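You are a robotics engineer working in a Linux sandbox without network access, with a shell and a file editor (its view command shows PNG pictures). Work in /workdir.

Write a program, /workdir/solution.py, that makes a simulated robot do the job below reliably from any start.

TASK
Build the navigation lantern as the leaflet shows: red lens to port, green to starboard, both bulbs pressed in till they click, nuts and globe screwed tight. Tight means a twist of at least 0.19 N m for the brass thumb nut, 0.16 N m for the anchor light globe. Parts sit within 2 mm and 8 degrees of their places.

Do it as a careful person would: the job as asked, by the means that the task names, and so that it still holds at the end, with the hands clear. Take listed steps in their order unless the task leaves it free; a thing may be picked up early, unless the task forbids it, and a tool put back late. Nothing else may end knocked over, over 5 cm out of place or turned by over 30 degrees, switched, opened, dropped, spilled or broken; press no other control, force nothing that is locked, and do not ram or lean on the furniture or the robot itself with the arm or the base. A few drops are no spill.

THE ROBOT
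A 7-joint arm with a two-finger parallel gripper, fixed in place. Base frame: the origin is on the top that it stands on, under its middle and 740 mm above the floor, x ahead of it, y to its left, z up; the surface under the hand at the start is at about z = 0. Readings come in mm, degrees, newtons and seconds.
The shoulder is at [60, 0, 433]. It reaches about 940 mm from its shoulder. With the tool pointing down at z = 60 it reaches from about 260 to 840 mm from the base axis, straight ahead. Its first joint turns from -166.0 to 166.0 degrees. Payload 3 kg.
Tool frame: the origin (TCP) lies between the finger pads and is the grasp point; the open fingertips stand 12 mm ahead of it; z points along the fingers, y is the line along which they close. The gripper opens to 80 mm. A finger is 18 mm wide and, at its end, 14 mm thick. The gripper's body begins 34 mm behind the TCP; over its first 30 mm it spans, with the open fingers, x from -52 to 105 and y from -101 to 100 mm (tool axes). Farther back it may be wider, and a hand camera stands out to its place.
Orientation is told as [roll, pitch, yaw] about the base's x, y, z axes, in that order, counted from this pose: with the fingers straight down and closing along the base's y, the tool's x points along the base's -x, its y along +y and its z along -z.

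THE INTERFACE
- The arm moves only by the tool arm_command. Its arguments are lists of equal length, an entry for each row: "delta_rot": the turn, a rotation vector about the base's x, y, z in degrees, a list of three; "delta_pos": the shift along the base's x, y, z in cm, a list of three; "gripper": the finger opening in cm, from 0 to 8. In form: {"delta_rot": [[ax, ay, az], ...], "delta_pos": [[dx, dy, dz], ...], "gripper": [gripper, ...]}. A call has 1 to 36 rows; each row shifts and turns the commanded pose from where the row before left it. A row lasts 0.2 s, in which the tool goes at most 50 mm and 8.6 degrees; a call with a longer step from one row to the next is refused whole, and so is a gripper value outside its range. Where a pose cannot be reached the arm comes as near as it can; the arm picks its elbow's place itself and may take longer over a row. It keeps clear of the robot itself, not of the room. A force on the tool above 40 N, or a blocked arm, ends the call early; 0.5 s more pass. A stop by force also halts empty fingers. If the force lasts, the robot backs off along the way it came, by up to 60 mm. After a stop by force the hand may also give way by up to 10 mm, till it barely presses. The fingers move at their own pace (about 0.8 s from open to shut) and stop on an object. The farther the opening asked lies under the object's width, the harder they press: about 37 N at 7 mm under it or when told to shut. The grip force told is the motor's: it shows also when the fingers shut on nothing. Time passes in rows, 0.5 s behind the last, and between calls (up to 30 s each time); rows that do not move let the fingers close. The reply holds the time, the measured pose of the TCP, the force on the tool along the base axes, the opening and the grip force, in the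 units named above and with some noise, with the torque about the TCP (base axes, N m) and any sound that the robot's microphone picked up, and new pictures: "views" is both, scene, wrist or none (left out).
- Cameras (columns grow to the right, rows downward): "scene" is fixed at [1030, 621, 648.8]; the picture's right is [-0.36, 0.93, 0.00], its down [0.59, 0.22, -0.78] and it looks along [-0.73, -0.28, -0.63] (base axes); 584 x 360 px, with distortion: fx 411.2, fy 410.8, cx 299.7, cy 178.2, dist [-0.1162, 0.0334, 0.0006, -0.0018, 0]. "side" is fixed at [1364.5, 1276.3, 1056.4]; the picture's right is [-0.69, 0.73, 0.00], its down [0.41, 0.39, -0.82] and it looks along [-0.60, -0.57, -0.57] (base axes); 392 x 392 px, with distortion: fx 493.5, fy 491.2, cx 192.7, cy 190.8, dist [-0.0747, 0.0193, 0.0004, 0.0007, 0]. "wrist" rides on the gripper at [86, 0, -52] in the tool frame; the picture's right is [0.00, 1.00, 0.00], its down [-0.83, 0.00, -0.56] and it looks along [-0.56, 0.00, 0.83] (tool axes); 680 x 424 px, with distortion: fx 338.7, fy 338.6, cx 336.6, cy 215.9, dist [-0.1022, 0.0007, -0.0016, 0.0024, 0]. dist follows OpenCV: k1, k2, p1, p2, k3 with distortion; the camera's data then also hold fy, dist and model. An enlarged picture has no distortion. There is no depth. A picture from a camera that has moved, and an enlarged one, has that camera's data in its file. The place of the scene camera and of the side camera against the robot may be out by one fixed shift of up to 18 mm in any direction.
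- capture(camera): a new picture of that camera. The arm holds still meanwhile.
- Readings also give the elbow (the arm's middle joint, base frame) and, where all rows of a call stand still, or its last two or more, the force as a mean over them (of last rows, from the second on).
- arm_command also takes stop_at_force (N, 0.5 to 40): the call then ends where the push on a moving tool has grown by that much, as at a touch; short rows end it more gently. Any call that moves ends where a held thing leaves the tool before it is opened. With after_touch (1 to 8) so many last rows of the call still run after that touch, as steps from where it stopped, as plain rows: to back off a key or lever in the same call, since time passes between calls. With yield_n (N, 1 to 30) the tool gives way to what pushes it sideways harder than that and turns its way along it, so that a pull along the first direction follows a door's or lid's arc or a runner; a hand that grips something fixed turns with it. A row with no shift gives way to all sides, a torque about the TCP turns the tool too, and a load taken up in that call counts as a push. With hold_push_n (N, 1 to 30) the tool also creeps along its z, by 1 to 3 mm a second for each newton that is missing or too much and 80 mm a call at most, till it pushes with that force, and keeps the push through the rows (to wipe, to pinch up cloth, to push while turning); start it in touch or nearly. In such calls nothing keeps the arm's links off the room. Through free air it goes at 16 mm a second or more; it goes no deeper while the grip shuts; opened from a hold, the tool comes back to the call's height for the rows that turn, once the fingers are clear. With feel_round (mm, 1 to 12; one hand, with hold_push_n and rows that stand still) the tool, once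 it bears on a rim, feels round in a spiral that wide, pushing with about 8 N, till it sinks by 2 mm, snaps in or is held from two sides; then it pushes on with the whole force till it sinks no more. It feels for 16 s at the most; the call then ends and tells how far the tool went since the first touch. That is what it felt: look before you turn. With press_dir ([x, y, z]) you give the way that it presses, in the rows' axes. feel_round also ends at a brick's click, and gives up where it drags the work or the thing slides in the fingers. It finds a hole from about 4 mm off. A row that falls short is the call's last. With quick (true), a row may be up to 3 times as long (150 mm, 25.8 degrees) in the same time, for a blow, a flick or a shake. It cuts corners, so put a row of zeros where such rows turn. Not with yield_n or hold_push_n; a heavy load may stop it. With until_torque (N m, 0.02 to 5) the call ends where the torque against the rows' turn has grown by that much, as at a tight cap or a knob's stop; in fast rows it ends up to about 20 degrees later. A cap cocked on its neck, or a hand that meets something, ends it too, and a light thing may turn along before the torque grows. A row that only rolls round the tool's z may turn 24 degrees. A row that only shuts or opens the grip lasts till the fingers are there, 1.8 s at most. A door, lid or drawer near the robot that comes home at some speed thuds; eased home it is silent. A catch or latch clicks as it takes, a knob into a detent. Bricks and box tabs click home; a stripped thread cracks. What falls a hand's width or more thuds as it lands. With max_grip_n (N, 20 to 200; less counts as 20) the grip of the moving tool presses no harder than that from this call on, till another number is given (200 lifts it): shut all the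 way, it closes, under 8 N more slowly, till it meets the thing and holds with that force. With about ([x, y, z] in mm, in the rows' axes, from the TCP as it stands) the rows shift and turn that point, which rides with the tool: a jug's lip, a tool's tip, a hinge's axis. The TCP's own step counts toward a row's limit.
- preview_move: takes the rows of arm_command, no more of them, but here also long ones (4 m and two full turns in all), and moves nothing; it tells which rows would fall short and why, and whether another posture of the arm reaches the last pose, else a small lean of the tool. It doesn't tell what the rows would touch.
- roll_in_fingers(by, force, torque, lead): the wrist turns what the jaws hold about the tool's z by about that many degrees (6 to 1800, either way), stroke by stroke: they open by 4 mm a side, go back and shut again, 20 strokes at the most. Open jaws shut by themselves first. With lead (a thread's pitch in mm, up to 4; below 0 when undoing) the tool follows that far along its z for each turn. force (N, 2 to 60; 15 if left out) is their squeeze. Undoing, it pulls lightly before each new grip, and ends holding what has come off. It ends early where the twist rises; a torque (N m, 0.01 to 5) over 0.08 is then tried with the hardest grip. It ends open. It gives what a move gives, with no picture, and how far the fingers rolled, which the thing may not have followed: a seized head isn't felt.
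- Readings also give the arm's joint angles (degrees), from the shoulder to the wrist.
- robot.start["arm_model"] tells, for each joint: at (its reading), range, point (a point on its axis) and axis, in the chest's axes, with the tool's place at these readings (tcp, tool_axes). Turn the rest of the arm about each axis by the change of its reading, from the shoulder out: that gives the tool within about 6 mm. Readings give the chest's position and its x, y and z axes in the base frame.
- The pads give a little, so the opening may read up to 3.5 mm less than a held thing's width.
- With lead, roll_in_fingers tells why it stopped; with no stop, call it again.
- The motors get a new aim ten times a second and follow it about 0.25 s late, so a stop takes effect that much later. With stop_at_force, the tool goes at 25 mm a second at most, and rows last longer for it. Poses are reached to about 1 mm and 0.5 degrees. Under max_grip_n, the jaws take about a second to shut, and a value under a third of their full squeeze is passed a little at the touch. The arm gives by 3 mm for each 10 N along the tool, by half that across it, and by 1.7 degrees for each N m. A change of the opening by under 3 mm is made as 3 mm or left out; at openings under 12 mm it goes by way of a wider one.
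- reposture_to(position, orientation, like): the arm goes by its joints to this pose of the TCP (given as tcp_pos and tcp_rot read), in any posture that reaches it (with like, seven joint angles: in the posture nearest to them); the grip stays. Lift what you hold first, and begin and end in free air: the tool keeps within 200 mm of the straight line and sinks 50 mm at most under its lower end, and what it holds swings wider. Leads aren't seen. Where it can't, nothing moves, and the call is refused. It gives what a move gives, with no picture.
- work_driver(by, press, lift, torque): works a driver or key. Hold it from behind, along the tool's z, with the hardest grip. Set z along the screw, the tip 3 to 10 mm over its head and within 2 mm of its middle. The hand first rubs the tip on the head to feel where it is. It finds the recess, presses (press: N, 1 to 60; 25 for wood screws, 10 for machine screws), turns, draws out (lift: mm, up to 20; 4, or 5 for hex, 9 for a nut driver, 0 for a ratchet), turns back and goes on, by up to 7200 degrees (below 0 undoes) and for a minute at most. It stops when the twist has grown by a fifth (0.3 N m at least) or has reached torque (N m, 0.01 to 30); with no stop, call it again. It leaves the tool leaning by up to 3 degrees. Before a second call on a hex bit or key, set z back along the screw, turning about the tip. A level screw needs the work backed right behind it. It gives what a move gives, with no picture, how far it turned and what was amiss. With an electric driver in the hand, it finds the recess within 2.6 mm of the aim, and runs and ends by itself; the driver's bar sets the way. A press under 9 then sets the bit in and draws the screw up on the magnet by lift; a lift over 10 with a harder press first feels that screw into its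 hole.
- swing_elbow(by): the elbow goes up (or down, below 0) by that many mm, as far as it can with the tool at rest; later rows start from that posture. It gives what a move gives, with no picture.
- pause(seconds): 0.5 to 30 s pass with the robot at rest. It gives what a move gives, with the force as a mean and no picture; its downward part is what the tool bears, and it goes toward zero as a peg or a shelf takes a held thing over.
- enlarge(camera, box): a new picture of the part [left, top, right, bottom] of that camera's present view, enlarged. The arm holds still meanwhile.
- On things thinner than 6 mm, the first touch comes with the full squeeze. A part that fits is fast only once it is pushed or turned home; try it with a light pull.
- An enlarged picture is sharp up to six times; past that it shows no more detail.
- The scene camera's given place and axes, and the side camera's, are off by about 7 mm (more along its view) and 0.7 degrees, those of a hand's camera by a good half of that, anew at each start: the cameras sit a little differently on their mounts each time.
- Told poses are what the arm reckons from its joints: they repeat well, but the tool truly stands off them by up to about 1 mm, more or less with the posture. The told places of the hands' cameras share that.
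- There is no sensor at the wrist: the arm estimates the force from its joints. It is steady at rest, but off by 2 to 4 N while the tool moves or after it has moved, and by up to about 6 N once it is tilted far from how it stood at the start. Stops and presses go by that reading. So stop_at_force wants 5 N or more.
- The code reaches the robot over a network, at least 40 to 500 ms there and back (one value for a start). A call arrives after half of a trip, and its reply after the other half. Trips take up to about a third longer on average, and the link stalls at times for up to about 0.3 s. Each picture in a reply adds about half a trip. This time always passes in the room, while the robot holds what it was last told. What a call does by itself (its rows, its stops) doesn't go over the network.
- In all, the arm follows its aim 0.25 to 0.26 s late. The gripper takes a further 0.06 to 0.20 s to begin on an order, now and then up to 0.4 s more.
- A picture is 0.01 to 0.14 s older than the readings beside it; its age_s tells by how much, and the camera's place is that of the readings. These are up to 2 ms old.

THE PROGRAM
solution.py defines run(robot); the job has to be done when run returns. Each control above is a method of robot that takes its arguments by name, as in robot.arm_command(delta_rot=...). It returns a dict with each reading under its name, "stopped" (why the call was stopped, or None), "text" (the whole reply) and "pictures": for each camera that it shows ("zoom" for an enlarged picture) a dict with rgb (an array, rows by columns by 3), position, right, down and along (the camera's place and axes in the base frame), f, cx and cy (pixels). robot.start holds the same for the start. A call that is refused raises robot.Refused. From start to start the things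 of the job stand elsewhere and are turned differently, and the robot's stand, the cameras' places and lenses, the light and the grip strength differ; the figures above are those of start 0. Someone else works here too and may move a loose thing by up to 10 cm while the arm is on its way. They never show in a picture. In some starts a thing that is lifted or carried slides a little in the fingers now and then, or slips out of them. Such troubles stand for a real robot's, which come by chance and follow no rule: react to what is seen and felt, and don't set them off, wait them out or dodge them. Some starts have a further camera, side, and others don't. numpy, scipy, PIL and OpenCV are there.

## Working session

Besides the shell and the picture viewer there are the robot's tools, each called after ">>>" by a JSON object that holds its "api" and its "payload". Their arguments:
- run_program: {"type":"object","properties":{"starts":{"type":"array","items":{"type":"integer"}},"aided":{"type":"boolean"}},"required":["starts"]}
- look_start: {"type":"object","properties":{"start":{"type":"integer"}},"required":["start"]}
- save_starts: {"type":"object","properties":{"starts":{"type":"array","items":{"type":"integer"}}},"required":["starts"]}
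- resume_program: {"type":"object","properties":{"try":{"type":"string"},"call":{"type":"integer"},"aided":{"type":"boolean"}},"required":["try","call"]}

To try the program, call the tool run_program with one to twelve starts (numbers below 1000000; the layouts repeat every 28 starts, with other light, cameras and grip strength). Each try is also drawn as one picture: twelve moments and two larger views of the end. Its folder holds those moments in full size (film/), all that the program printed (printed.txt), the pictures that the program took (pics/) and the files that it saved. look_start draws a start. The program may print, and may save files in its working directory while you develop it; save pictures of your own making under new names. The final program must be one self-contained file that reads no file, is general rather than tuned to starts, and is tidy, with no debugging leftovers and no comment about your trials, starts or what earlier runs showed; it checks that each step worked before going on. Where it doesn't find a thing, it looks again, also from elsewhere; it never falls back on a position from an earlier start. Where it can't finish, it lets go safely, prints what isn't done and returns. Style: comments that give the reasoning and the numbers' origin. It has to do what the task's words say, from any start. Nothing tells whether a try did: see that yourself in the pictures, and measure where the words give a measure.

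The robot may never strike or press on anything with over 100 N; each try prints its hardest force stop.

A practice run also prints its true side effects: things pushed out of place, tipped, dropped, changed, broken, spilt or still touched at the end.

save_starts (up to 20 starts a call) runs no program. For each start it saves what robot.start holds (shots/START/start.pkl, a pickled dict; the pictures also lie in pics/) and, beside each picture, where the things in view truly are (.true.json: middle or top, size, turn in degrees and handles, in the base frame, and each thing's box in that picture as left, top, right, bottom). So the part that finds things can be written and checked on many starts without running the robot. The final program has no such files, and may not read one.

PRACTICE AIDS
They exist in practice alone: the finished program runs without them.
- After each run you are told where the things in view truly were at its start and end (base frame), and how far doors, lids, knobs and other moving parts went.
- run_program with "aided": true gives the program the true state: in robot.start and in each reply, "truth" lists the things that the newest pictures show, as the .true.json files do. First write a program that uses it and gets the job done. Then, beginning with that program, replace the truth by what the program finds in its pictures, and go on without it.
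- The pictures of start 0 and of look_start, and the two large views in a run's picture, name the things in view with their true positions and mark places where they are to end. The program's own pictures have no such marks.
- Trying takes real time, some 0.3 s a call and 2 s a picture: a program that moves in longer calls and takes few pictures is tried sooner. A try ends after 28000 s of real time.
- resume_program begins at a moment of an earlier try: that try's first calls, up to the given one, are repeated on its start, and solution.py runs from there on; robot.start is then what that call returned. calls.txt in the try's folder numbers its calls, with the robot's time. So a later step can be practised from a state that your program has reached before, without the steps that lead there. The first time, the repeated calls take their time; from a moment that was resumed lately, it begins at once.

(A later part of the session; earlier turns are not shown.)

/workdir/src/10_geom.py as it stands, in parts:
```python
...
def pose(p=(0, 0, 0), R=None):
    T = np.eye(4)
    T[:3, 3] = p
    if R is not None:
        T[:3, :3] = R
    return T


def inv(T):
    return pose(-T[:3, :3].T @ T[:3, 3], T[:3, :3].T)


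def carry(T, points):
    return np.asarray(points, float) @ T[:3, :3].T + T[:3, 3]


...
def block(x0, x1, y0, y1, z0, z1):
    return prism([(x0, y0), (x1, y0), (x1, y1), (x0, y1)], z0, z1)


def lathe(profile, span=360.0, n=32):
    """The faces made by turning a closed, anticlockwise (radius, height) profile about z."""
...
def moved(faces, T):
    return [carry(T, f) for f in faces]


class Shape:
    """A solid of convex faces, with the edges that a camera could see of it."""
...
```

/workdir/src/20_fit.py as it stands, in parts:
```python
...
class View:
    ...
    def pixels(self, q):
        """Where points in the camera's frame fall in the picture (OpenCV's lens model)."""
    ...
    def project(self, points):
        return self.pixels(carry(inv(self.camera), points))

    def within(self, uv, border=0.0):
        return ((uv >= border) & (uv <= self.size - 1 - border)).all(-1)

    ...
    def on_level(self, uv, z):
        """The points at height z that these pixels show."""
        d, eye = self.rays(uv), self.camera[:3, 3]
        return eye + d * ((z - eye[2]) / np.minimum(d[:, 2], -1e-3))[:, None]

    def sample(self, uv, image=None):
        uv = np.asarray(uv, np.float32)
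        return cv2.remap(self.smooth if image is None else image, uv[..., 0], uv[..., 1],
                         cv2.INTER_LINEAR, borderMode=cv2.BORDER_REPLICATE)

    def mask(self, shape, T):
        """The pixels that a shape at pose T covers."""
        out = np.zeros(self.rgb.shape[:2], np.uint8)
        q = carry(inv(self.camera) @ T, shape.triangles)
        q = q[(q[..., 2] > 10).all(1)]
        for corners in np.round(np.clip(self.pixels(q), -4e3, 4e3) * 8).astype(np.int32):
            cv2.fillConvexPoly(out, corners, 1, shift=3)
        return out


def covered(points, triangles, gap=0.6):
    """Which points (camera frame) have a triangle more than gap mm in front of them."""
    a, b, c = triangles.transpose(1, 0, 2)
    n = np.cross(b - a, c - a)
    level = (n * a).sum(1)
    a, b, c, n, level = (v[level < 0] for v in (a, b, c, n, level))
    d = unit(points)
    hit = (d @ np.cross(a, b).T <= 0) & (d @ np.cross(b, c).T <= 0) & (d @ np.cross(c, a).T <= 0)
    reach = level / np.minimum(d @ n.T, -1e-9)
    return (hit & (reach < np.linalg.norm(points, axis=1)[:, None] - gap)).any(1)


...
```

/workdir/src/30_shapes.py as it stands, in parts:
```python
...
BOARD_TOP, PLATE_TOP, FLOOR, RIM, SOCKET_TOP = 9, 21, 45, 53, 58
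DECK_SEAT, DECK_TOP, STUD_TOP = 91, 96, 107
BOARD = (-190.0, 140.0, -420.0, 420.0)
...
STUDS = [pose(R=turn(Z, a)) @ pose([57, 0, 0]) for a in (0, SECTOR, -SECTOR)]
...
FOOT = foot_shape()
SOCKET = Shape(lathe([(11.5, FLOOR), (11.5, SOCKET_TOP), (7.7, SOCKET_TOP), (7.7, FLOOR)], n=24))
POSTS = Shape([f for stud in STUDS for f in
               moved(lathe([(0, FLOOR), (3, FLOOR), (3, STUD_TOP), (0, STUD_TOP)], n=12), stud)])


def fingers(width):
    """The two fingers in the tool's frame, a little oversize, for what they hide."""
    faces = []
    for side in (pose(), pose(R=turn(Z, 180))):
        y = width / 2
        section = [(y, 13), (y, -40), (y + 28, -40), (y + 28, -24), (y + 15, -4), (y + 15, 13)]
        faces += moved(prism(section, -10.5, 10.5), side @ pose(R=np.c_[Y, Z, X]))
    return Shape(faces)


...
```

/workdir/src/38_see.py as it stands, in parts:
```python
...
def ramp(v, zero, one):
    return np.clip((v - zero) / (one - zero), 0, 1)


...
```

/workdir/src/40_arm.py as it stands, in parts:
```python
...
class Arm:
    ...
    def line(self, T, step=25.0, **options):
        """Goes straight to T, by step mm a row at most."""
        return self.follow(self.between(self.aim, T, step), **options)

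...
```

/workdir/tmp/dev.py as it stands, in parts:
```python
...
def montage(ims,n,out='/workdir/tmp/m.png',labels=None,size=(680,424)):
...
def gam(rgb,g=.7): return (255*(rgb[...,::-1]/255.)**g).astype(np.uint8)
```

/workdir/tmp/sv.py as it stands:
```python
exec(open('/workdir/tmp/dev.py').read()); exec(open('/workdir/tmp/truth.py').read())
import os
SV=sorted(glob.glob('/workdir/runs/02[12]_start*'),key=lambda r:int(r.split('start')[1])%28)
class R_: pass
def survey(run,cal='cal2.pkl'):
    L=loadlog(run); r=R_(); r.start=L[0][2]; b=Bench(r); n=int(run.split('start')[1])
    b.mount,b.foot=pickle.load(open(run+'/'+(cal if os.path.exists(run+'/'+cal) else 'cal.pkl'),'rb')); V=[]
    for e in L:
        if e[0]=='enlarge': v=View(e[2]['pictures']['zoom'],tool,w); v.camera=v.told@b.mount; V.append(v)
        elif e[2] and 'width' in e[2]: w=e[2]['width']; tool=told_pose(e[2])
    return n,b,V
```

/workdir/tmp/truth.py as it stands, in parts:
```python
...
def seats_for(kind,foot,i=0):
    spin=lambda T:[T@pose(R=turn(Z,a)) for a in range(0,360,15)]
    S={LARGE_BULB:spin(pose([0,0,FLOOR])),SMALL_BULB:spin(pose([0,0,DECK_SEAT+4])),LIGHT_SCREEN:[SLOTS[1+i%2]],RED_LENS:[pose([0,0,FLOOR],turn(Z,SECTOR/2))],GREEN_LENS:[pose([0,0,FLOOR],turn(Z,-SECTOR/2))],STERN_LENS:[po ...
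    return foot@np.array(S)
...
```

View /workdir/tmp/m.png

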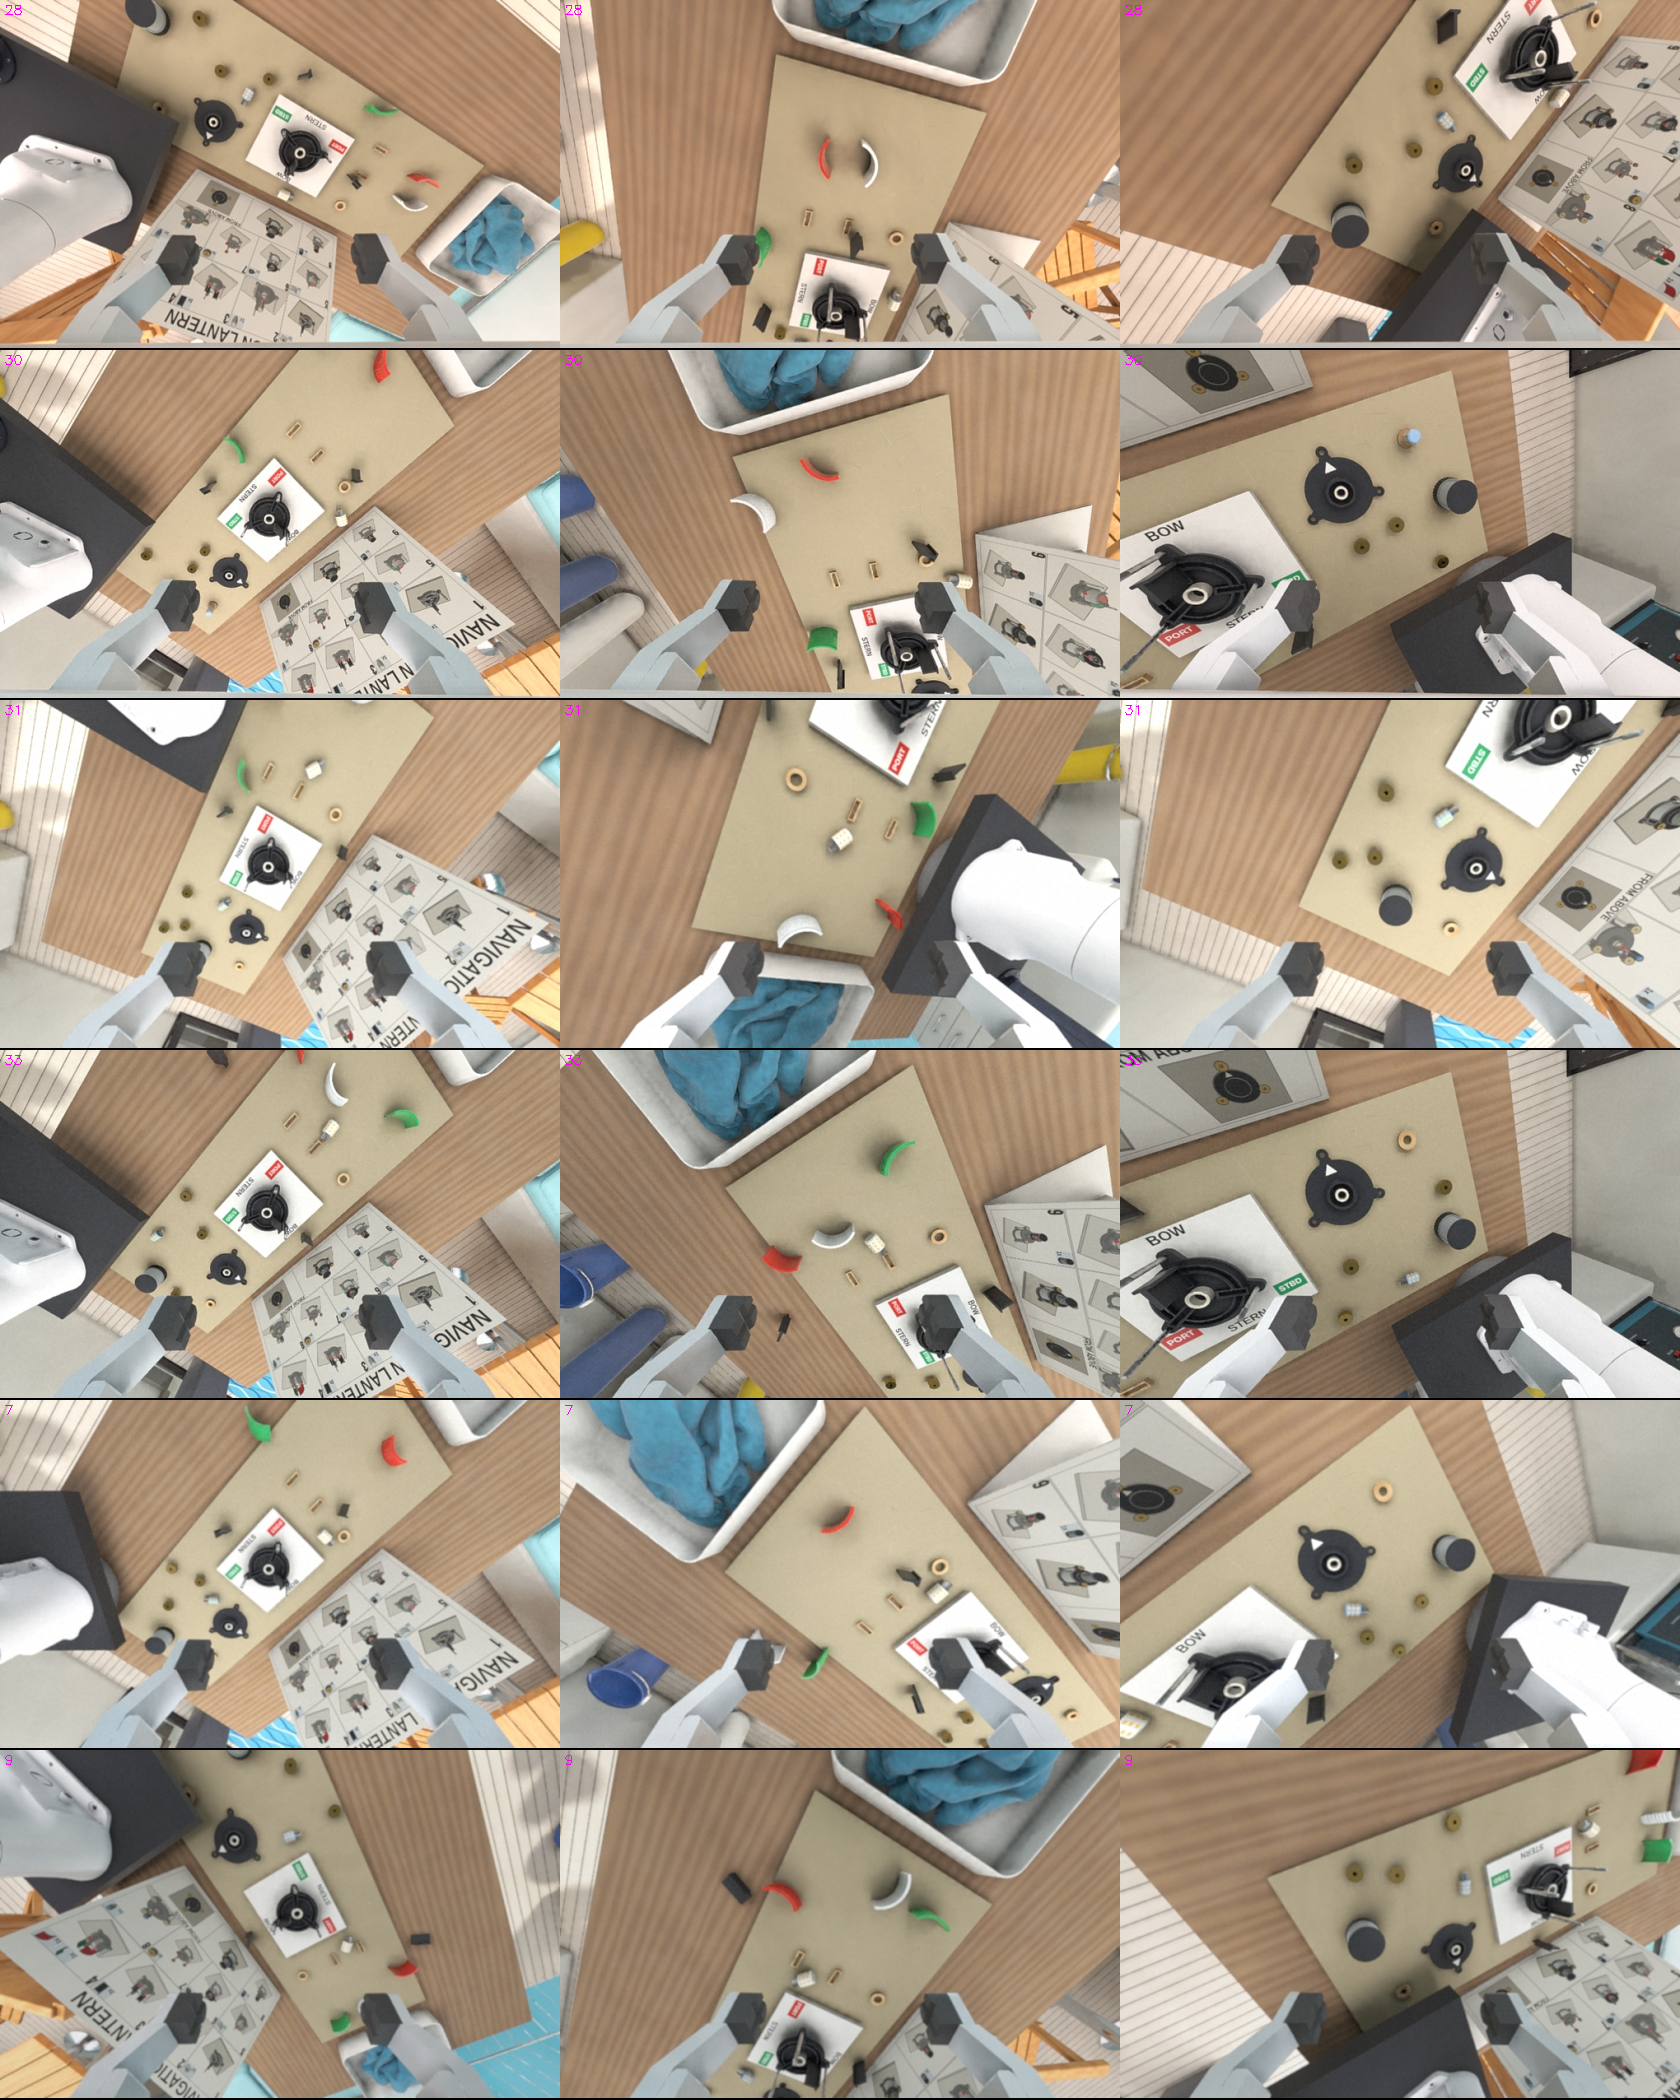

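```bash
cd /workdir && for r in runs/02[12]* runs/017*; do echo $r $(stat -c '%y' $r/trace.txt | cut -c12-19) $(stat -c '%w' $r/trace.txt | cut -c12-19) $(stat -c '%y' $r/film.png | cut -c12-19) $(tail -1 $r/calls.txt | cut -c1-40); done; cat tmp/rect.py; grep -h -o '"name": "[^"]*"' shots/*/pics/*.true.json | sort | uniq -c
```

```text
runs/021_start16 05:33:17 05:32:46 00:00:00 15 22.6 s enlarge
runs/021_start26 05:33:14 05:32:45 00:00:00 15 22.8 s enlarge
runs/021_start7 05:33:18 05:32:45 00:00:00 14 25.6 s enlarge
runs/021_start9 05:33:17 05:32:46 00:00:00 14 23.8 s enlarge
runs/022_start28 05:34:41 05:34:06 00:00:00 14 23.5 s enlarge
runs/022_start30 05:34:59 05:34:27 00:00:00 14 25.4 s enlarge
runs/022_start31 05:34:47 05:34:06 00:00:00 14 30.4 s enlarge
runs/022_start33 05:35:09 05:34:40 00:00:00 14 24.4 s enlarge
runs/022_start41 05:34:56 05:34:23 00:00:00 14 24.8 s enlarge
runs/022_start42 05:34:39 05:34:06 00:00:00 14 23.1 s enlarge
runs/022_start43 05:34:46 05:34:07 00:00:00 14 29.2 s enlarge
runs/022_start46 05:35:00 05:34:24 00:00:00 14 27.7 s enlarge
runs/022_start47 05:35:12 05:34:40 00:00:00 15 26.7 s enlarge
runs/022_start49 05:34:59 05:34:26 00:00:00 14 25.4 s enlarge
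runs/017_start20 03:52:07 03:10:58 00:00:00 582 1562.1 s enlarge
exec(open('/workdir/tmp/sv.py').read())
ys=np.arange(700,-640,-1.); xs=np.arange(330,-480,-1.); G=np.stack(np.meshgrid(xs,ys,indexing='ij'),-1)
A=[]
for run in SV:
    n,b,V=survey(run); out=np.full(G.shape[:2]+(3,),np.nan,np.float32)
    for v in (V[0],V[5],V[6]):
        q=carry(inv(v.camera)@b.foot,np.dstack([G,np.full(G.shape[:2],15.)])); uv=v.pixels(q)
        hand=v.mask(*(lambda s,T:(s,v.camera@T))(*b.hand_in(v))).astype(np.float32)
        ok=v.within(uv)&(q[...,2]>20)&(v.sample(uv,hand)<.1)
        if v is V[5]: ok&=G[...,1]>0
        if v is V[6]: ok&=G[...,1]<0
        out[ok]=v.sample(uv)[ok]
    A.append(out)
import warnings; warnings.simplefilter('ignore')
M=np.nan_to_num(np.nanmedian(A,0))[...,::-1].astype(np.uint8).copy()
for y in range(-600,701,100): cv2.putText(M,str(y),(700-y-12,12),0,.4,(255,0,255)); cv2.line(M,(700-y,15),(700-y,25),(255,0,255))
for x in range(-400,301,100): cv2.putText(M,str(x),(2,330-x+4),0,.4,(255,0,255)); cv2.line(M,(40,330-x),(50,330-x),(255,0,255))
S=[cv2.resize(np.nan_to_num(A[i])[...,::-1].astype(np.uint8),(335,202)) for i in (0,1,2,4,6,8,11,13)]
cv2.imwrite('/workdir/tmp/m.png',np.vstack([M,np.hstack(S[:4]),np.hstack(S[4:])]))
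     81 "name": "anchor light globe"
    243 "name": "brass thumb nut"
     81 "name": "green side lens"
     81 "name": "lantern deck"
     66 "name": "lantern foot"
     63 "name": "lantern kit board"
     57 "name": "lantern leaflet"
     81 "name": "large lantern bulb"
    162 "name": "light screen"
     81 "name": "red side lens"
     81 "name": "small lantern bulb"
     81 "name": "white stern lens"
```

```bash
cd /workdir && cat tmp/geo.py; cat > tmp/b.py <<'E'
exec(open('/workdir/tmp/sv.py').read())
ims=[];lab=[]
for run in SV:
    n,b,V=survey(run)
    x,y=np.meshgrid(np.arange(-330,250,1.5),np.arange(800,380,-1.5))
    for v in (V[5],):
        p=carry(b.foot,np.dstack([x,y,np.full(x.shape,65)])); uv=v.project(p)
        im=(v.sample(uv)*v.within(uv)[...,None]).astype(np.uint8)[...,::-1].copy()
        for yy in range(400,800,50): cv2.line(im,(0,int((800-yy)/1.5)),(20,int((800-yy)/1.5)),(0,0,255))
        for xx in range(-300,250,100): cv2.line(im,(int((xx+330)/1.5),270),(int((xx+330)/1.5),280),(0,0,255))
        ims.append(im); lab.append(n)
montage(ims,4,labels=lab,size=(387,280))
E
python tmp/b.py
```

```text
exec(open('/workdir/tmp/dev.py').read())
def fitgeo(build,names,g0,gs,views,T0,ps,vs=(.4,.4,.4,.04,.04,.04),reach=3,blockers=None,inner=.5,count=500):
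    """views: list of (View, T_cam_world). unknown: geometry, pose, per-view"""
    g0=np.array(g0,float); ng=len(g0); n=ng+6+6*len(views)
    spread=np.r_[gs,ps,np.tile(vs,len(views))]; x=np.zeros(n)
    place=lambda x,i: twist(x[ng+6+6*i:ng+12+6*i])@views[i][1]@T0@twist(x[ng:ng+6])
    blur=reach/2
    while True:
        shs=build(*(g0+x[:ng])); dsh=[build(*(g0+x[:ng]+.002*e)) for e in np.eye(ng)]
        rows=[]; sup=[]
        for i,(v,_) in enumerate(views):
          for m,sh in enumerate(shs):
            bl=[(o,place(x,i)) for o in shs if o is not sh]+([] if blockers is None else [(b,place(x,i)) for b in blockers])
            s=Sighting(v,sh,lambda y:place(x,i)@twist(y),bl,inner=inner,count=count); s.match(np.zeros(6),2.5*blur)
            if not s.seen: continue
            P=s.points; run=sh.end-sh.start; t=np.clip(((P[:,None]-sh.start)*run).sum(2)/(run*run).sum(1),0,1)
            k=np.linalg.norm(sh.start+run*t[...,None]-P[:,None],axis=2).argmin(1); t=t[np.arange(len(P)),k][:,None]
            T=place(x,i); sigma=max(.8,blur*s.scale)
            w=s.worth*np.exp(-.5*(s.offsets/sigma)**2); b=w.argmax(1); ar=np.arange(len(P)); miss=s.offsets[ar,b]; w=np.sqrt(w[ar,b]*np.where(s.rim,1,inner)*100/count)/max(.4,.5*sigma)
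            s.equations(np.zeros(6),blur); sup.append(round(float(s.support),2))
            J=np.zeros((len(P),n)); mv=lambda T,P:((v.pixels(carry(T,P))-s.uv)*s.normal).sum(1)
            for j in range(ng): d=dsh[j][m]; J[:,j]=mv(T,d.start[k]*(1-t)+d.end[k]*t)/.002
            for j in list(range(ng,ng+6))+list(range(ng+6+6*i,ng+12+6*i)): J[:,j]=mv(place(x+.01*np.eye(n)[j],i),P)/.01
            rows.append((J*w[:,None],miss*w))
        rows.append((np.diag(1/spread),-x/spread))
        J=np.vstack([r[0] for r in rows]); x=x+np.linalg.lstsq(J,np.concatenate([r[1] for r in rows]),rcond=None)[0]
        if blur<.08: break
        blur*=.8
    sd=np.sqrt(np.diag(np.linalg.inv(J.T@J)))
    print(', '.join('%s=%.2f(%.2f)'%a for a in zip(names.split(),g0+x[:ng],sd)),'| pose',untwist(T0@twist(x[ng:ng+6])),'support',sup)
    shs=build(*(g0+x[:ng]))
    fitgeo.T=[place(x,i) for i in range(len(views))]
    return [overlay(v,[(sh,place(x,i)) for sh in shs]) for i,(v,_) in enumerate(views)]
```

View /workdir/tmp/m.png

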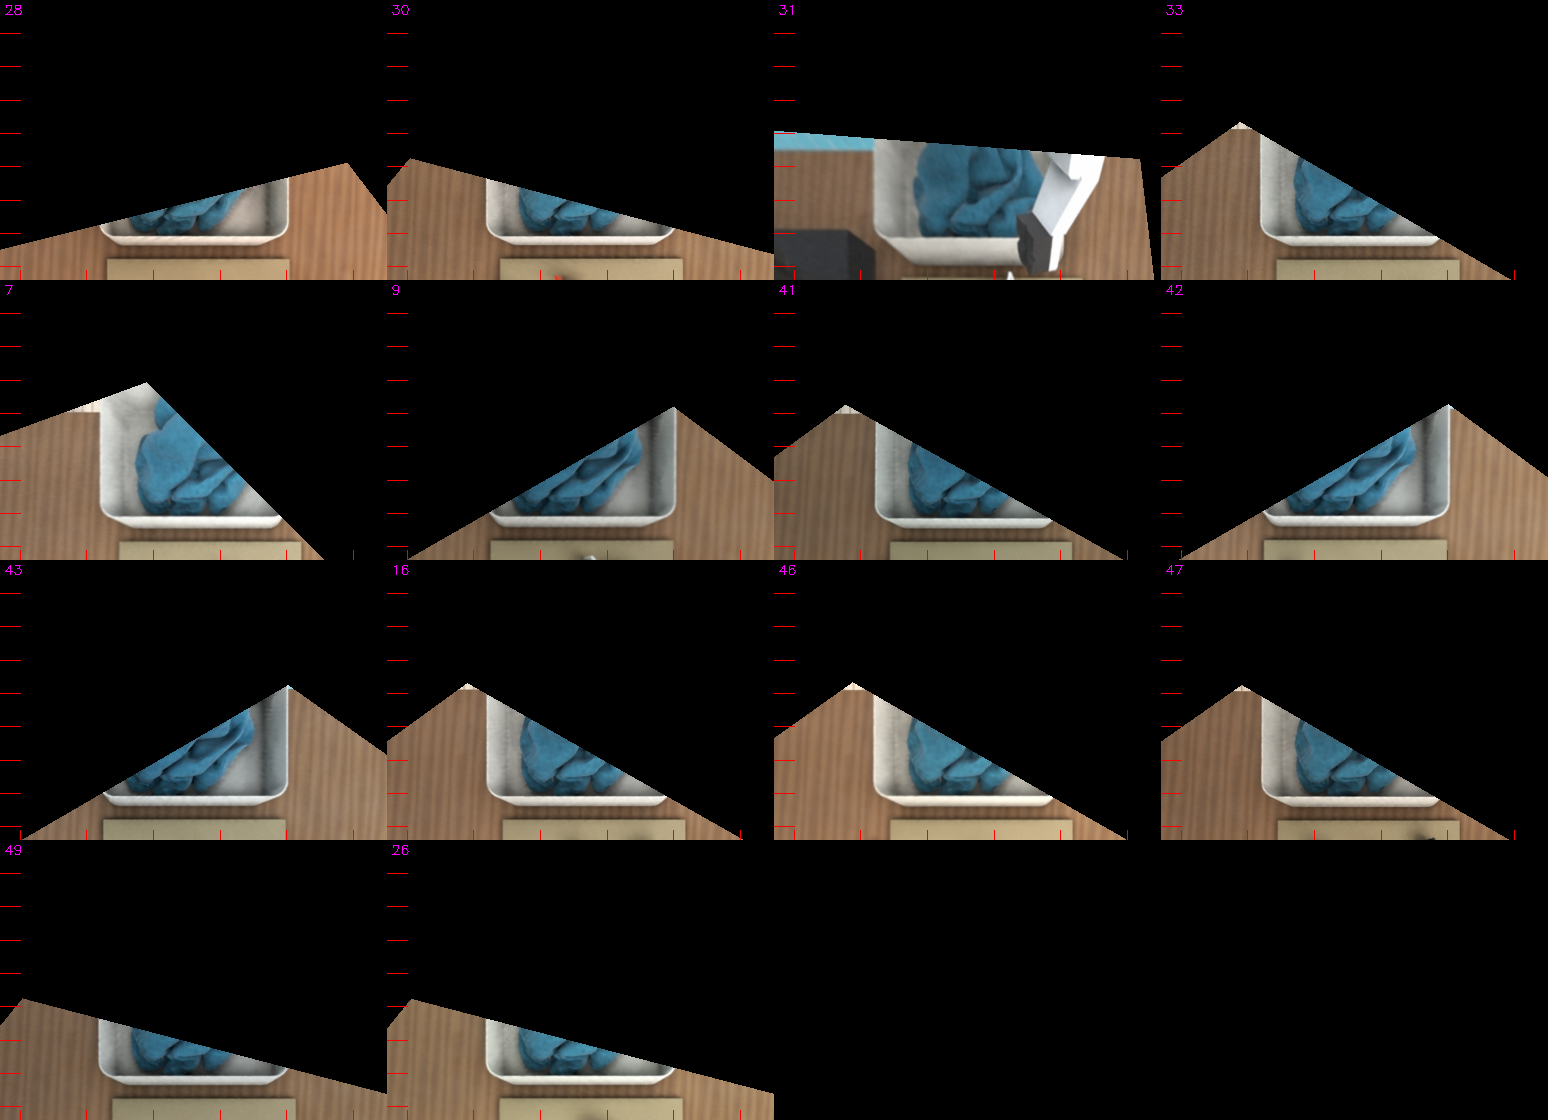

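```bash
cd /workdir
python - <<'E'
import re
p='src/20_fit.py'; s=open(p).read()
old=s[s.index('    def mask(self, shape, T):'):s.index('def covered(')]
new='''    def mask(self, shape, T):
        """The pixels that a shape at pose T covers, in a picture without distortion."""
        out = np.zeros(self.rgb.shape[:2], np.uint8)
        for q in moved(shape.faces, inv(self.camera) @ T):
            ahead = q[:, 2] - 10
            if ahead.min() < 0:
                # Cut the face off just in front of the camera.
                kept = []
                for i in range(len(q)):
                    if ahead[i - 1] * ahead[i] < 0:
                        kept.append(q[i] + (q[i - 1] - q[i]) * ahead[i] / (ahead[i] - ahead[i - 1]))
                    if ahead[i] >= 0:
                        kept.append(q[i])
                q = np.array(kept)
            if len(q):
                cv2.fillConvexPoly(out, np.round(self.pixels(q) * 8).astype(np.int32), 1, shift=3)
        return out


'''
s=s.replace(old,new); open(p,'w').write(s)
p='src/30_shapes.py'; s=open(p).read()
s=s.replace('''def fingers(width):''','''PEDESTAL = Shape(lathe([(0, PLATE_TOP), (48, PLATE_TOP), (48, FLOOR), (0, FLOOR)], n=16))
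# The board carries wooden holders for the bulbs and the screens, and a wash basket stands off
# its port end.
HOLDERS = Shape([f for y in (170, -320) for f in moved(
    lathe([(15, BOARD_TOP), (15, 17), (8, 17), (8, BOARD_TOP)], n=16), pose([75, y, 0]))]
    + [f for x in (-20, -95) for f in block(x - 6.5, x + 6.5, 152, 188, BOARD_TOP, 17)])
BASKET = Shape(block(-184, 107, 441, 700, 0, 68))
STEPS = Shape(block(*BOARD, 0, BOARD_TOP) + block(-85, 85, -100, 100, 0, PLATE_TOP))


def level_at(x, y):
    """The height of table, board or plate at this place in the foot's frame."""
    on_board = (x > BOARD[0]) & (x < BOARD[1]) & (y > BOARD[2]) & (y < BOARD[3])
    return np.where((abs(x) < 85) & (abs(y) < 100), PLATE_TOP, BOARD_TOP * on_board)


def fingers(width):''').replace('''for stud in STUDS for f in
               moved(lathe([(0, FLOOR), (3, FLOOR), (3, STUD_TOP), (0, STUD_TOP)], n=12), stud)])


PEDESTAL''','''for stud in STUDS for f in
               moved(lathe([(0, FLOOR), (3, FLOOR), (3, STUD_TOP), (0, STUD_TOP)], n=12), stud)])
PEDESTAL''')
open(p,'w').write(s)
E
sed -i 's/DECK_SEAT+4/DECK_TOP/g' tmp/truth.py
cat > tmp/b.py <<'E'
exec(open('/workdir/tmp/sv.py').read())
ims=[];lab=[]
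def classes(view,foot):
    h,w=view.rgb.shape[:2]; uv=np.stack(np.meshgrid(np.arange(0,w,6),np.arange(0,h,6)),-1).reshape(-1,2)
    x,y,_=carry(inv(foot),view.on_level(uv,9)).T; k=level_at(x,y)==9
    c=np.log(view.smooth+4); c-=np.median(c[uv[k,1],uv[k,0]],0)
    a,b,l=c[...,0]-c[...,1],c[...,2]-c[...,1],c[...,1]
    red=ramp(a,.35,.55); green=ramp(a,-.18,-.32)*ramp(b,.1,0); brass=ramp(b,-.18,-.3)*ramp(abs(a-.1),.25,.18)*ramp(l,0,-.2)
    rest=(1-red)*(1-green)
    black=ramp(l,-.6,-.9)*ramp(b-a,-.02,.08)*rest
    pale=np.maximum(ramp(b-a,.08,.18),ramp(l,.2,.35))*(1-black)*rest
    return red,green,brass,black,pale
for run in [SV[i] for i in (0,2,3,6,10,13)]:
    n,b,V=survey(run)
    for v in (V[2],V[5],V[6]):
        cl=classes(v,b.foot); im=np.zeros(v.rgb.shape,np.float32)+gam(v.rgb)*.25
        for m,col in zip(cl,[(0,0,255),(0,255,0),(0,200,255),(255,0,160),(255,255,255)]): im=im*(1-m[...,None])+m[...,None]*col
        for sh in (HOLDERS,BASKET,FOOT,PEDESTAL):
            cs,_=cv2.findContours(v.mask(sh,b.foot),cv2.RETR_LIST,cv2.CHAIN_APPROX_NONE); cv2.drawContours(im,cs,-1,(255,255,0))
        ims.append(im.astype(np.uint8)); lab.append(n)
montage(ims,3,labels=lab,size=(560,350))
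E
python tmp/b.py
```

```text
(no output)
```

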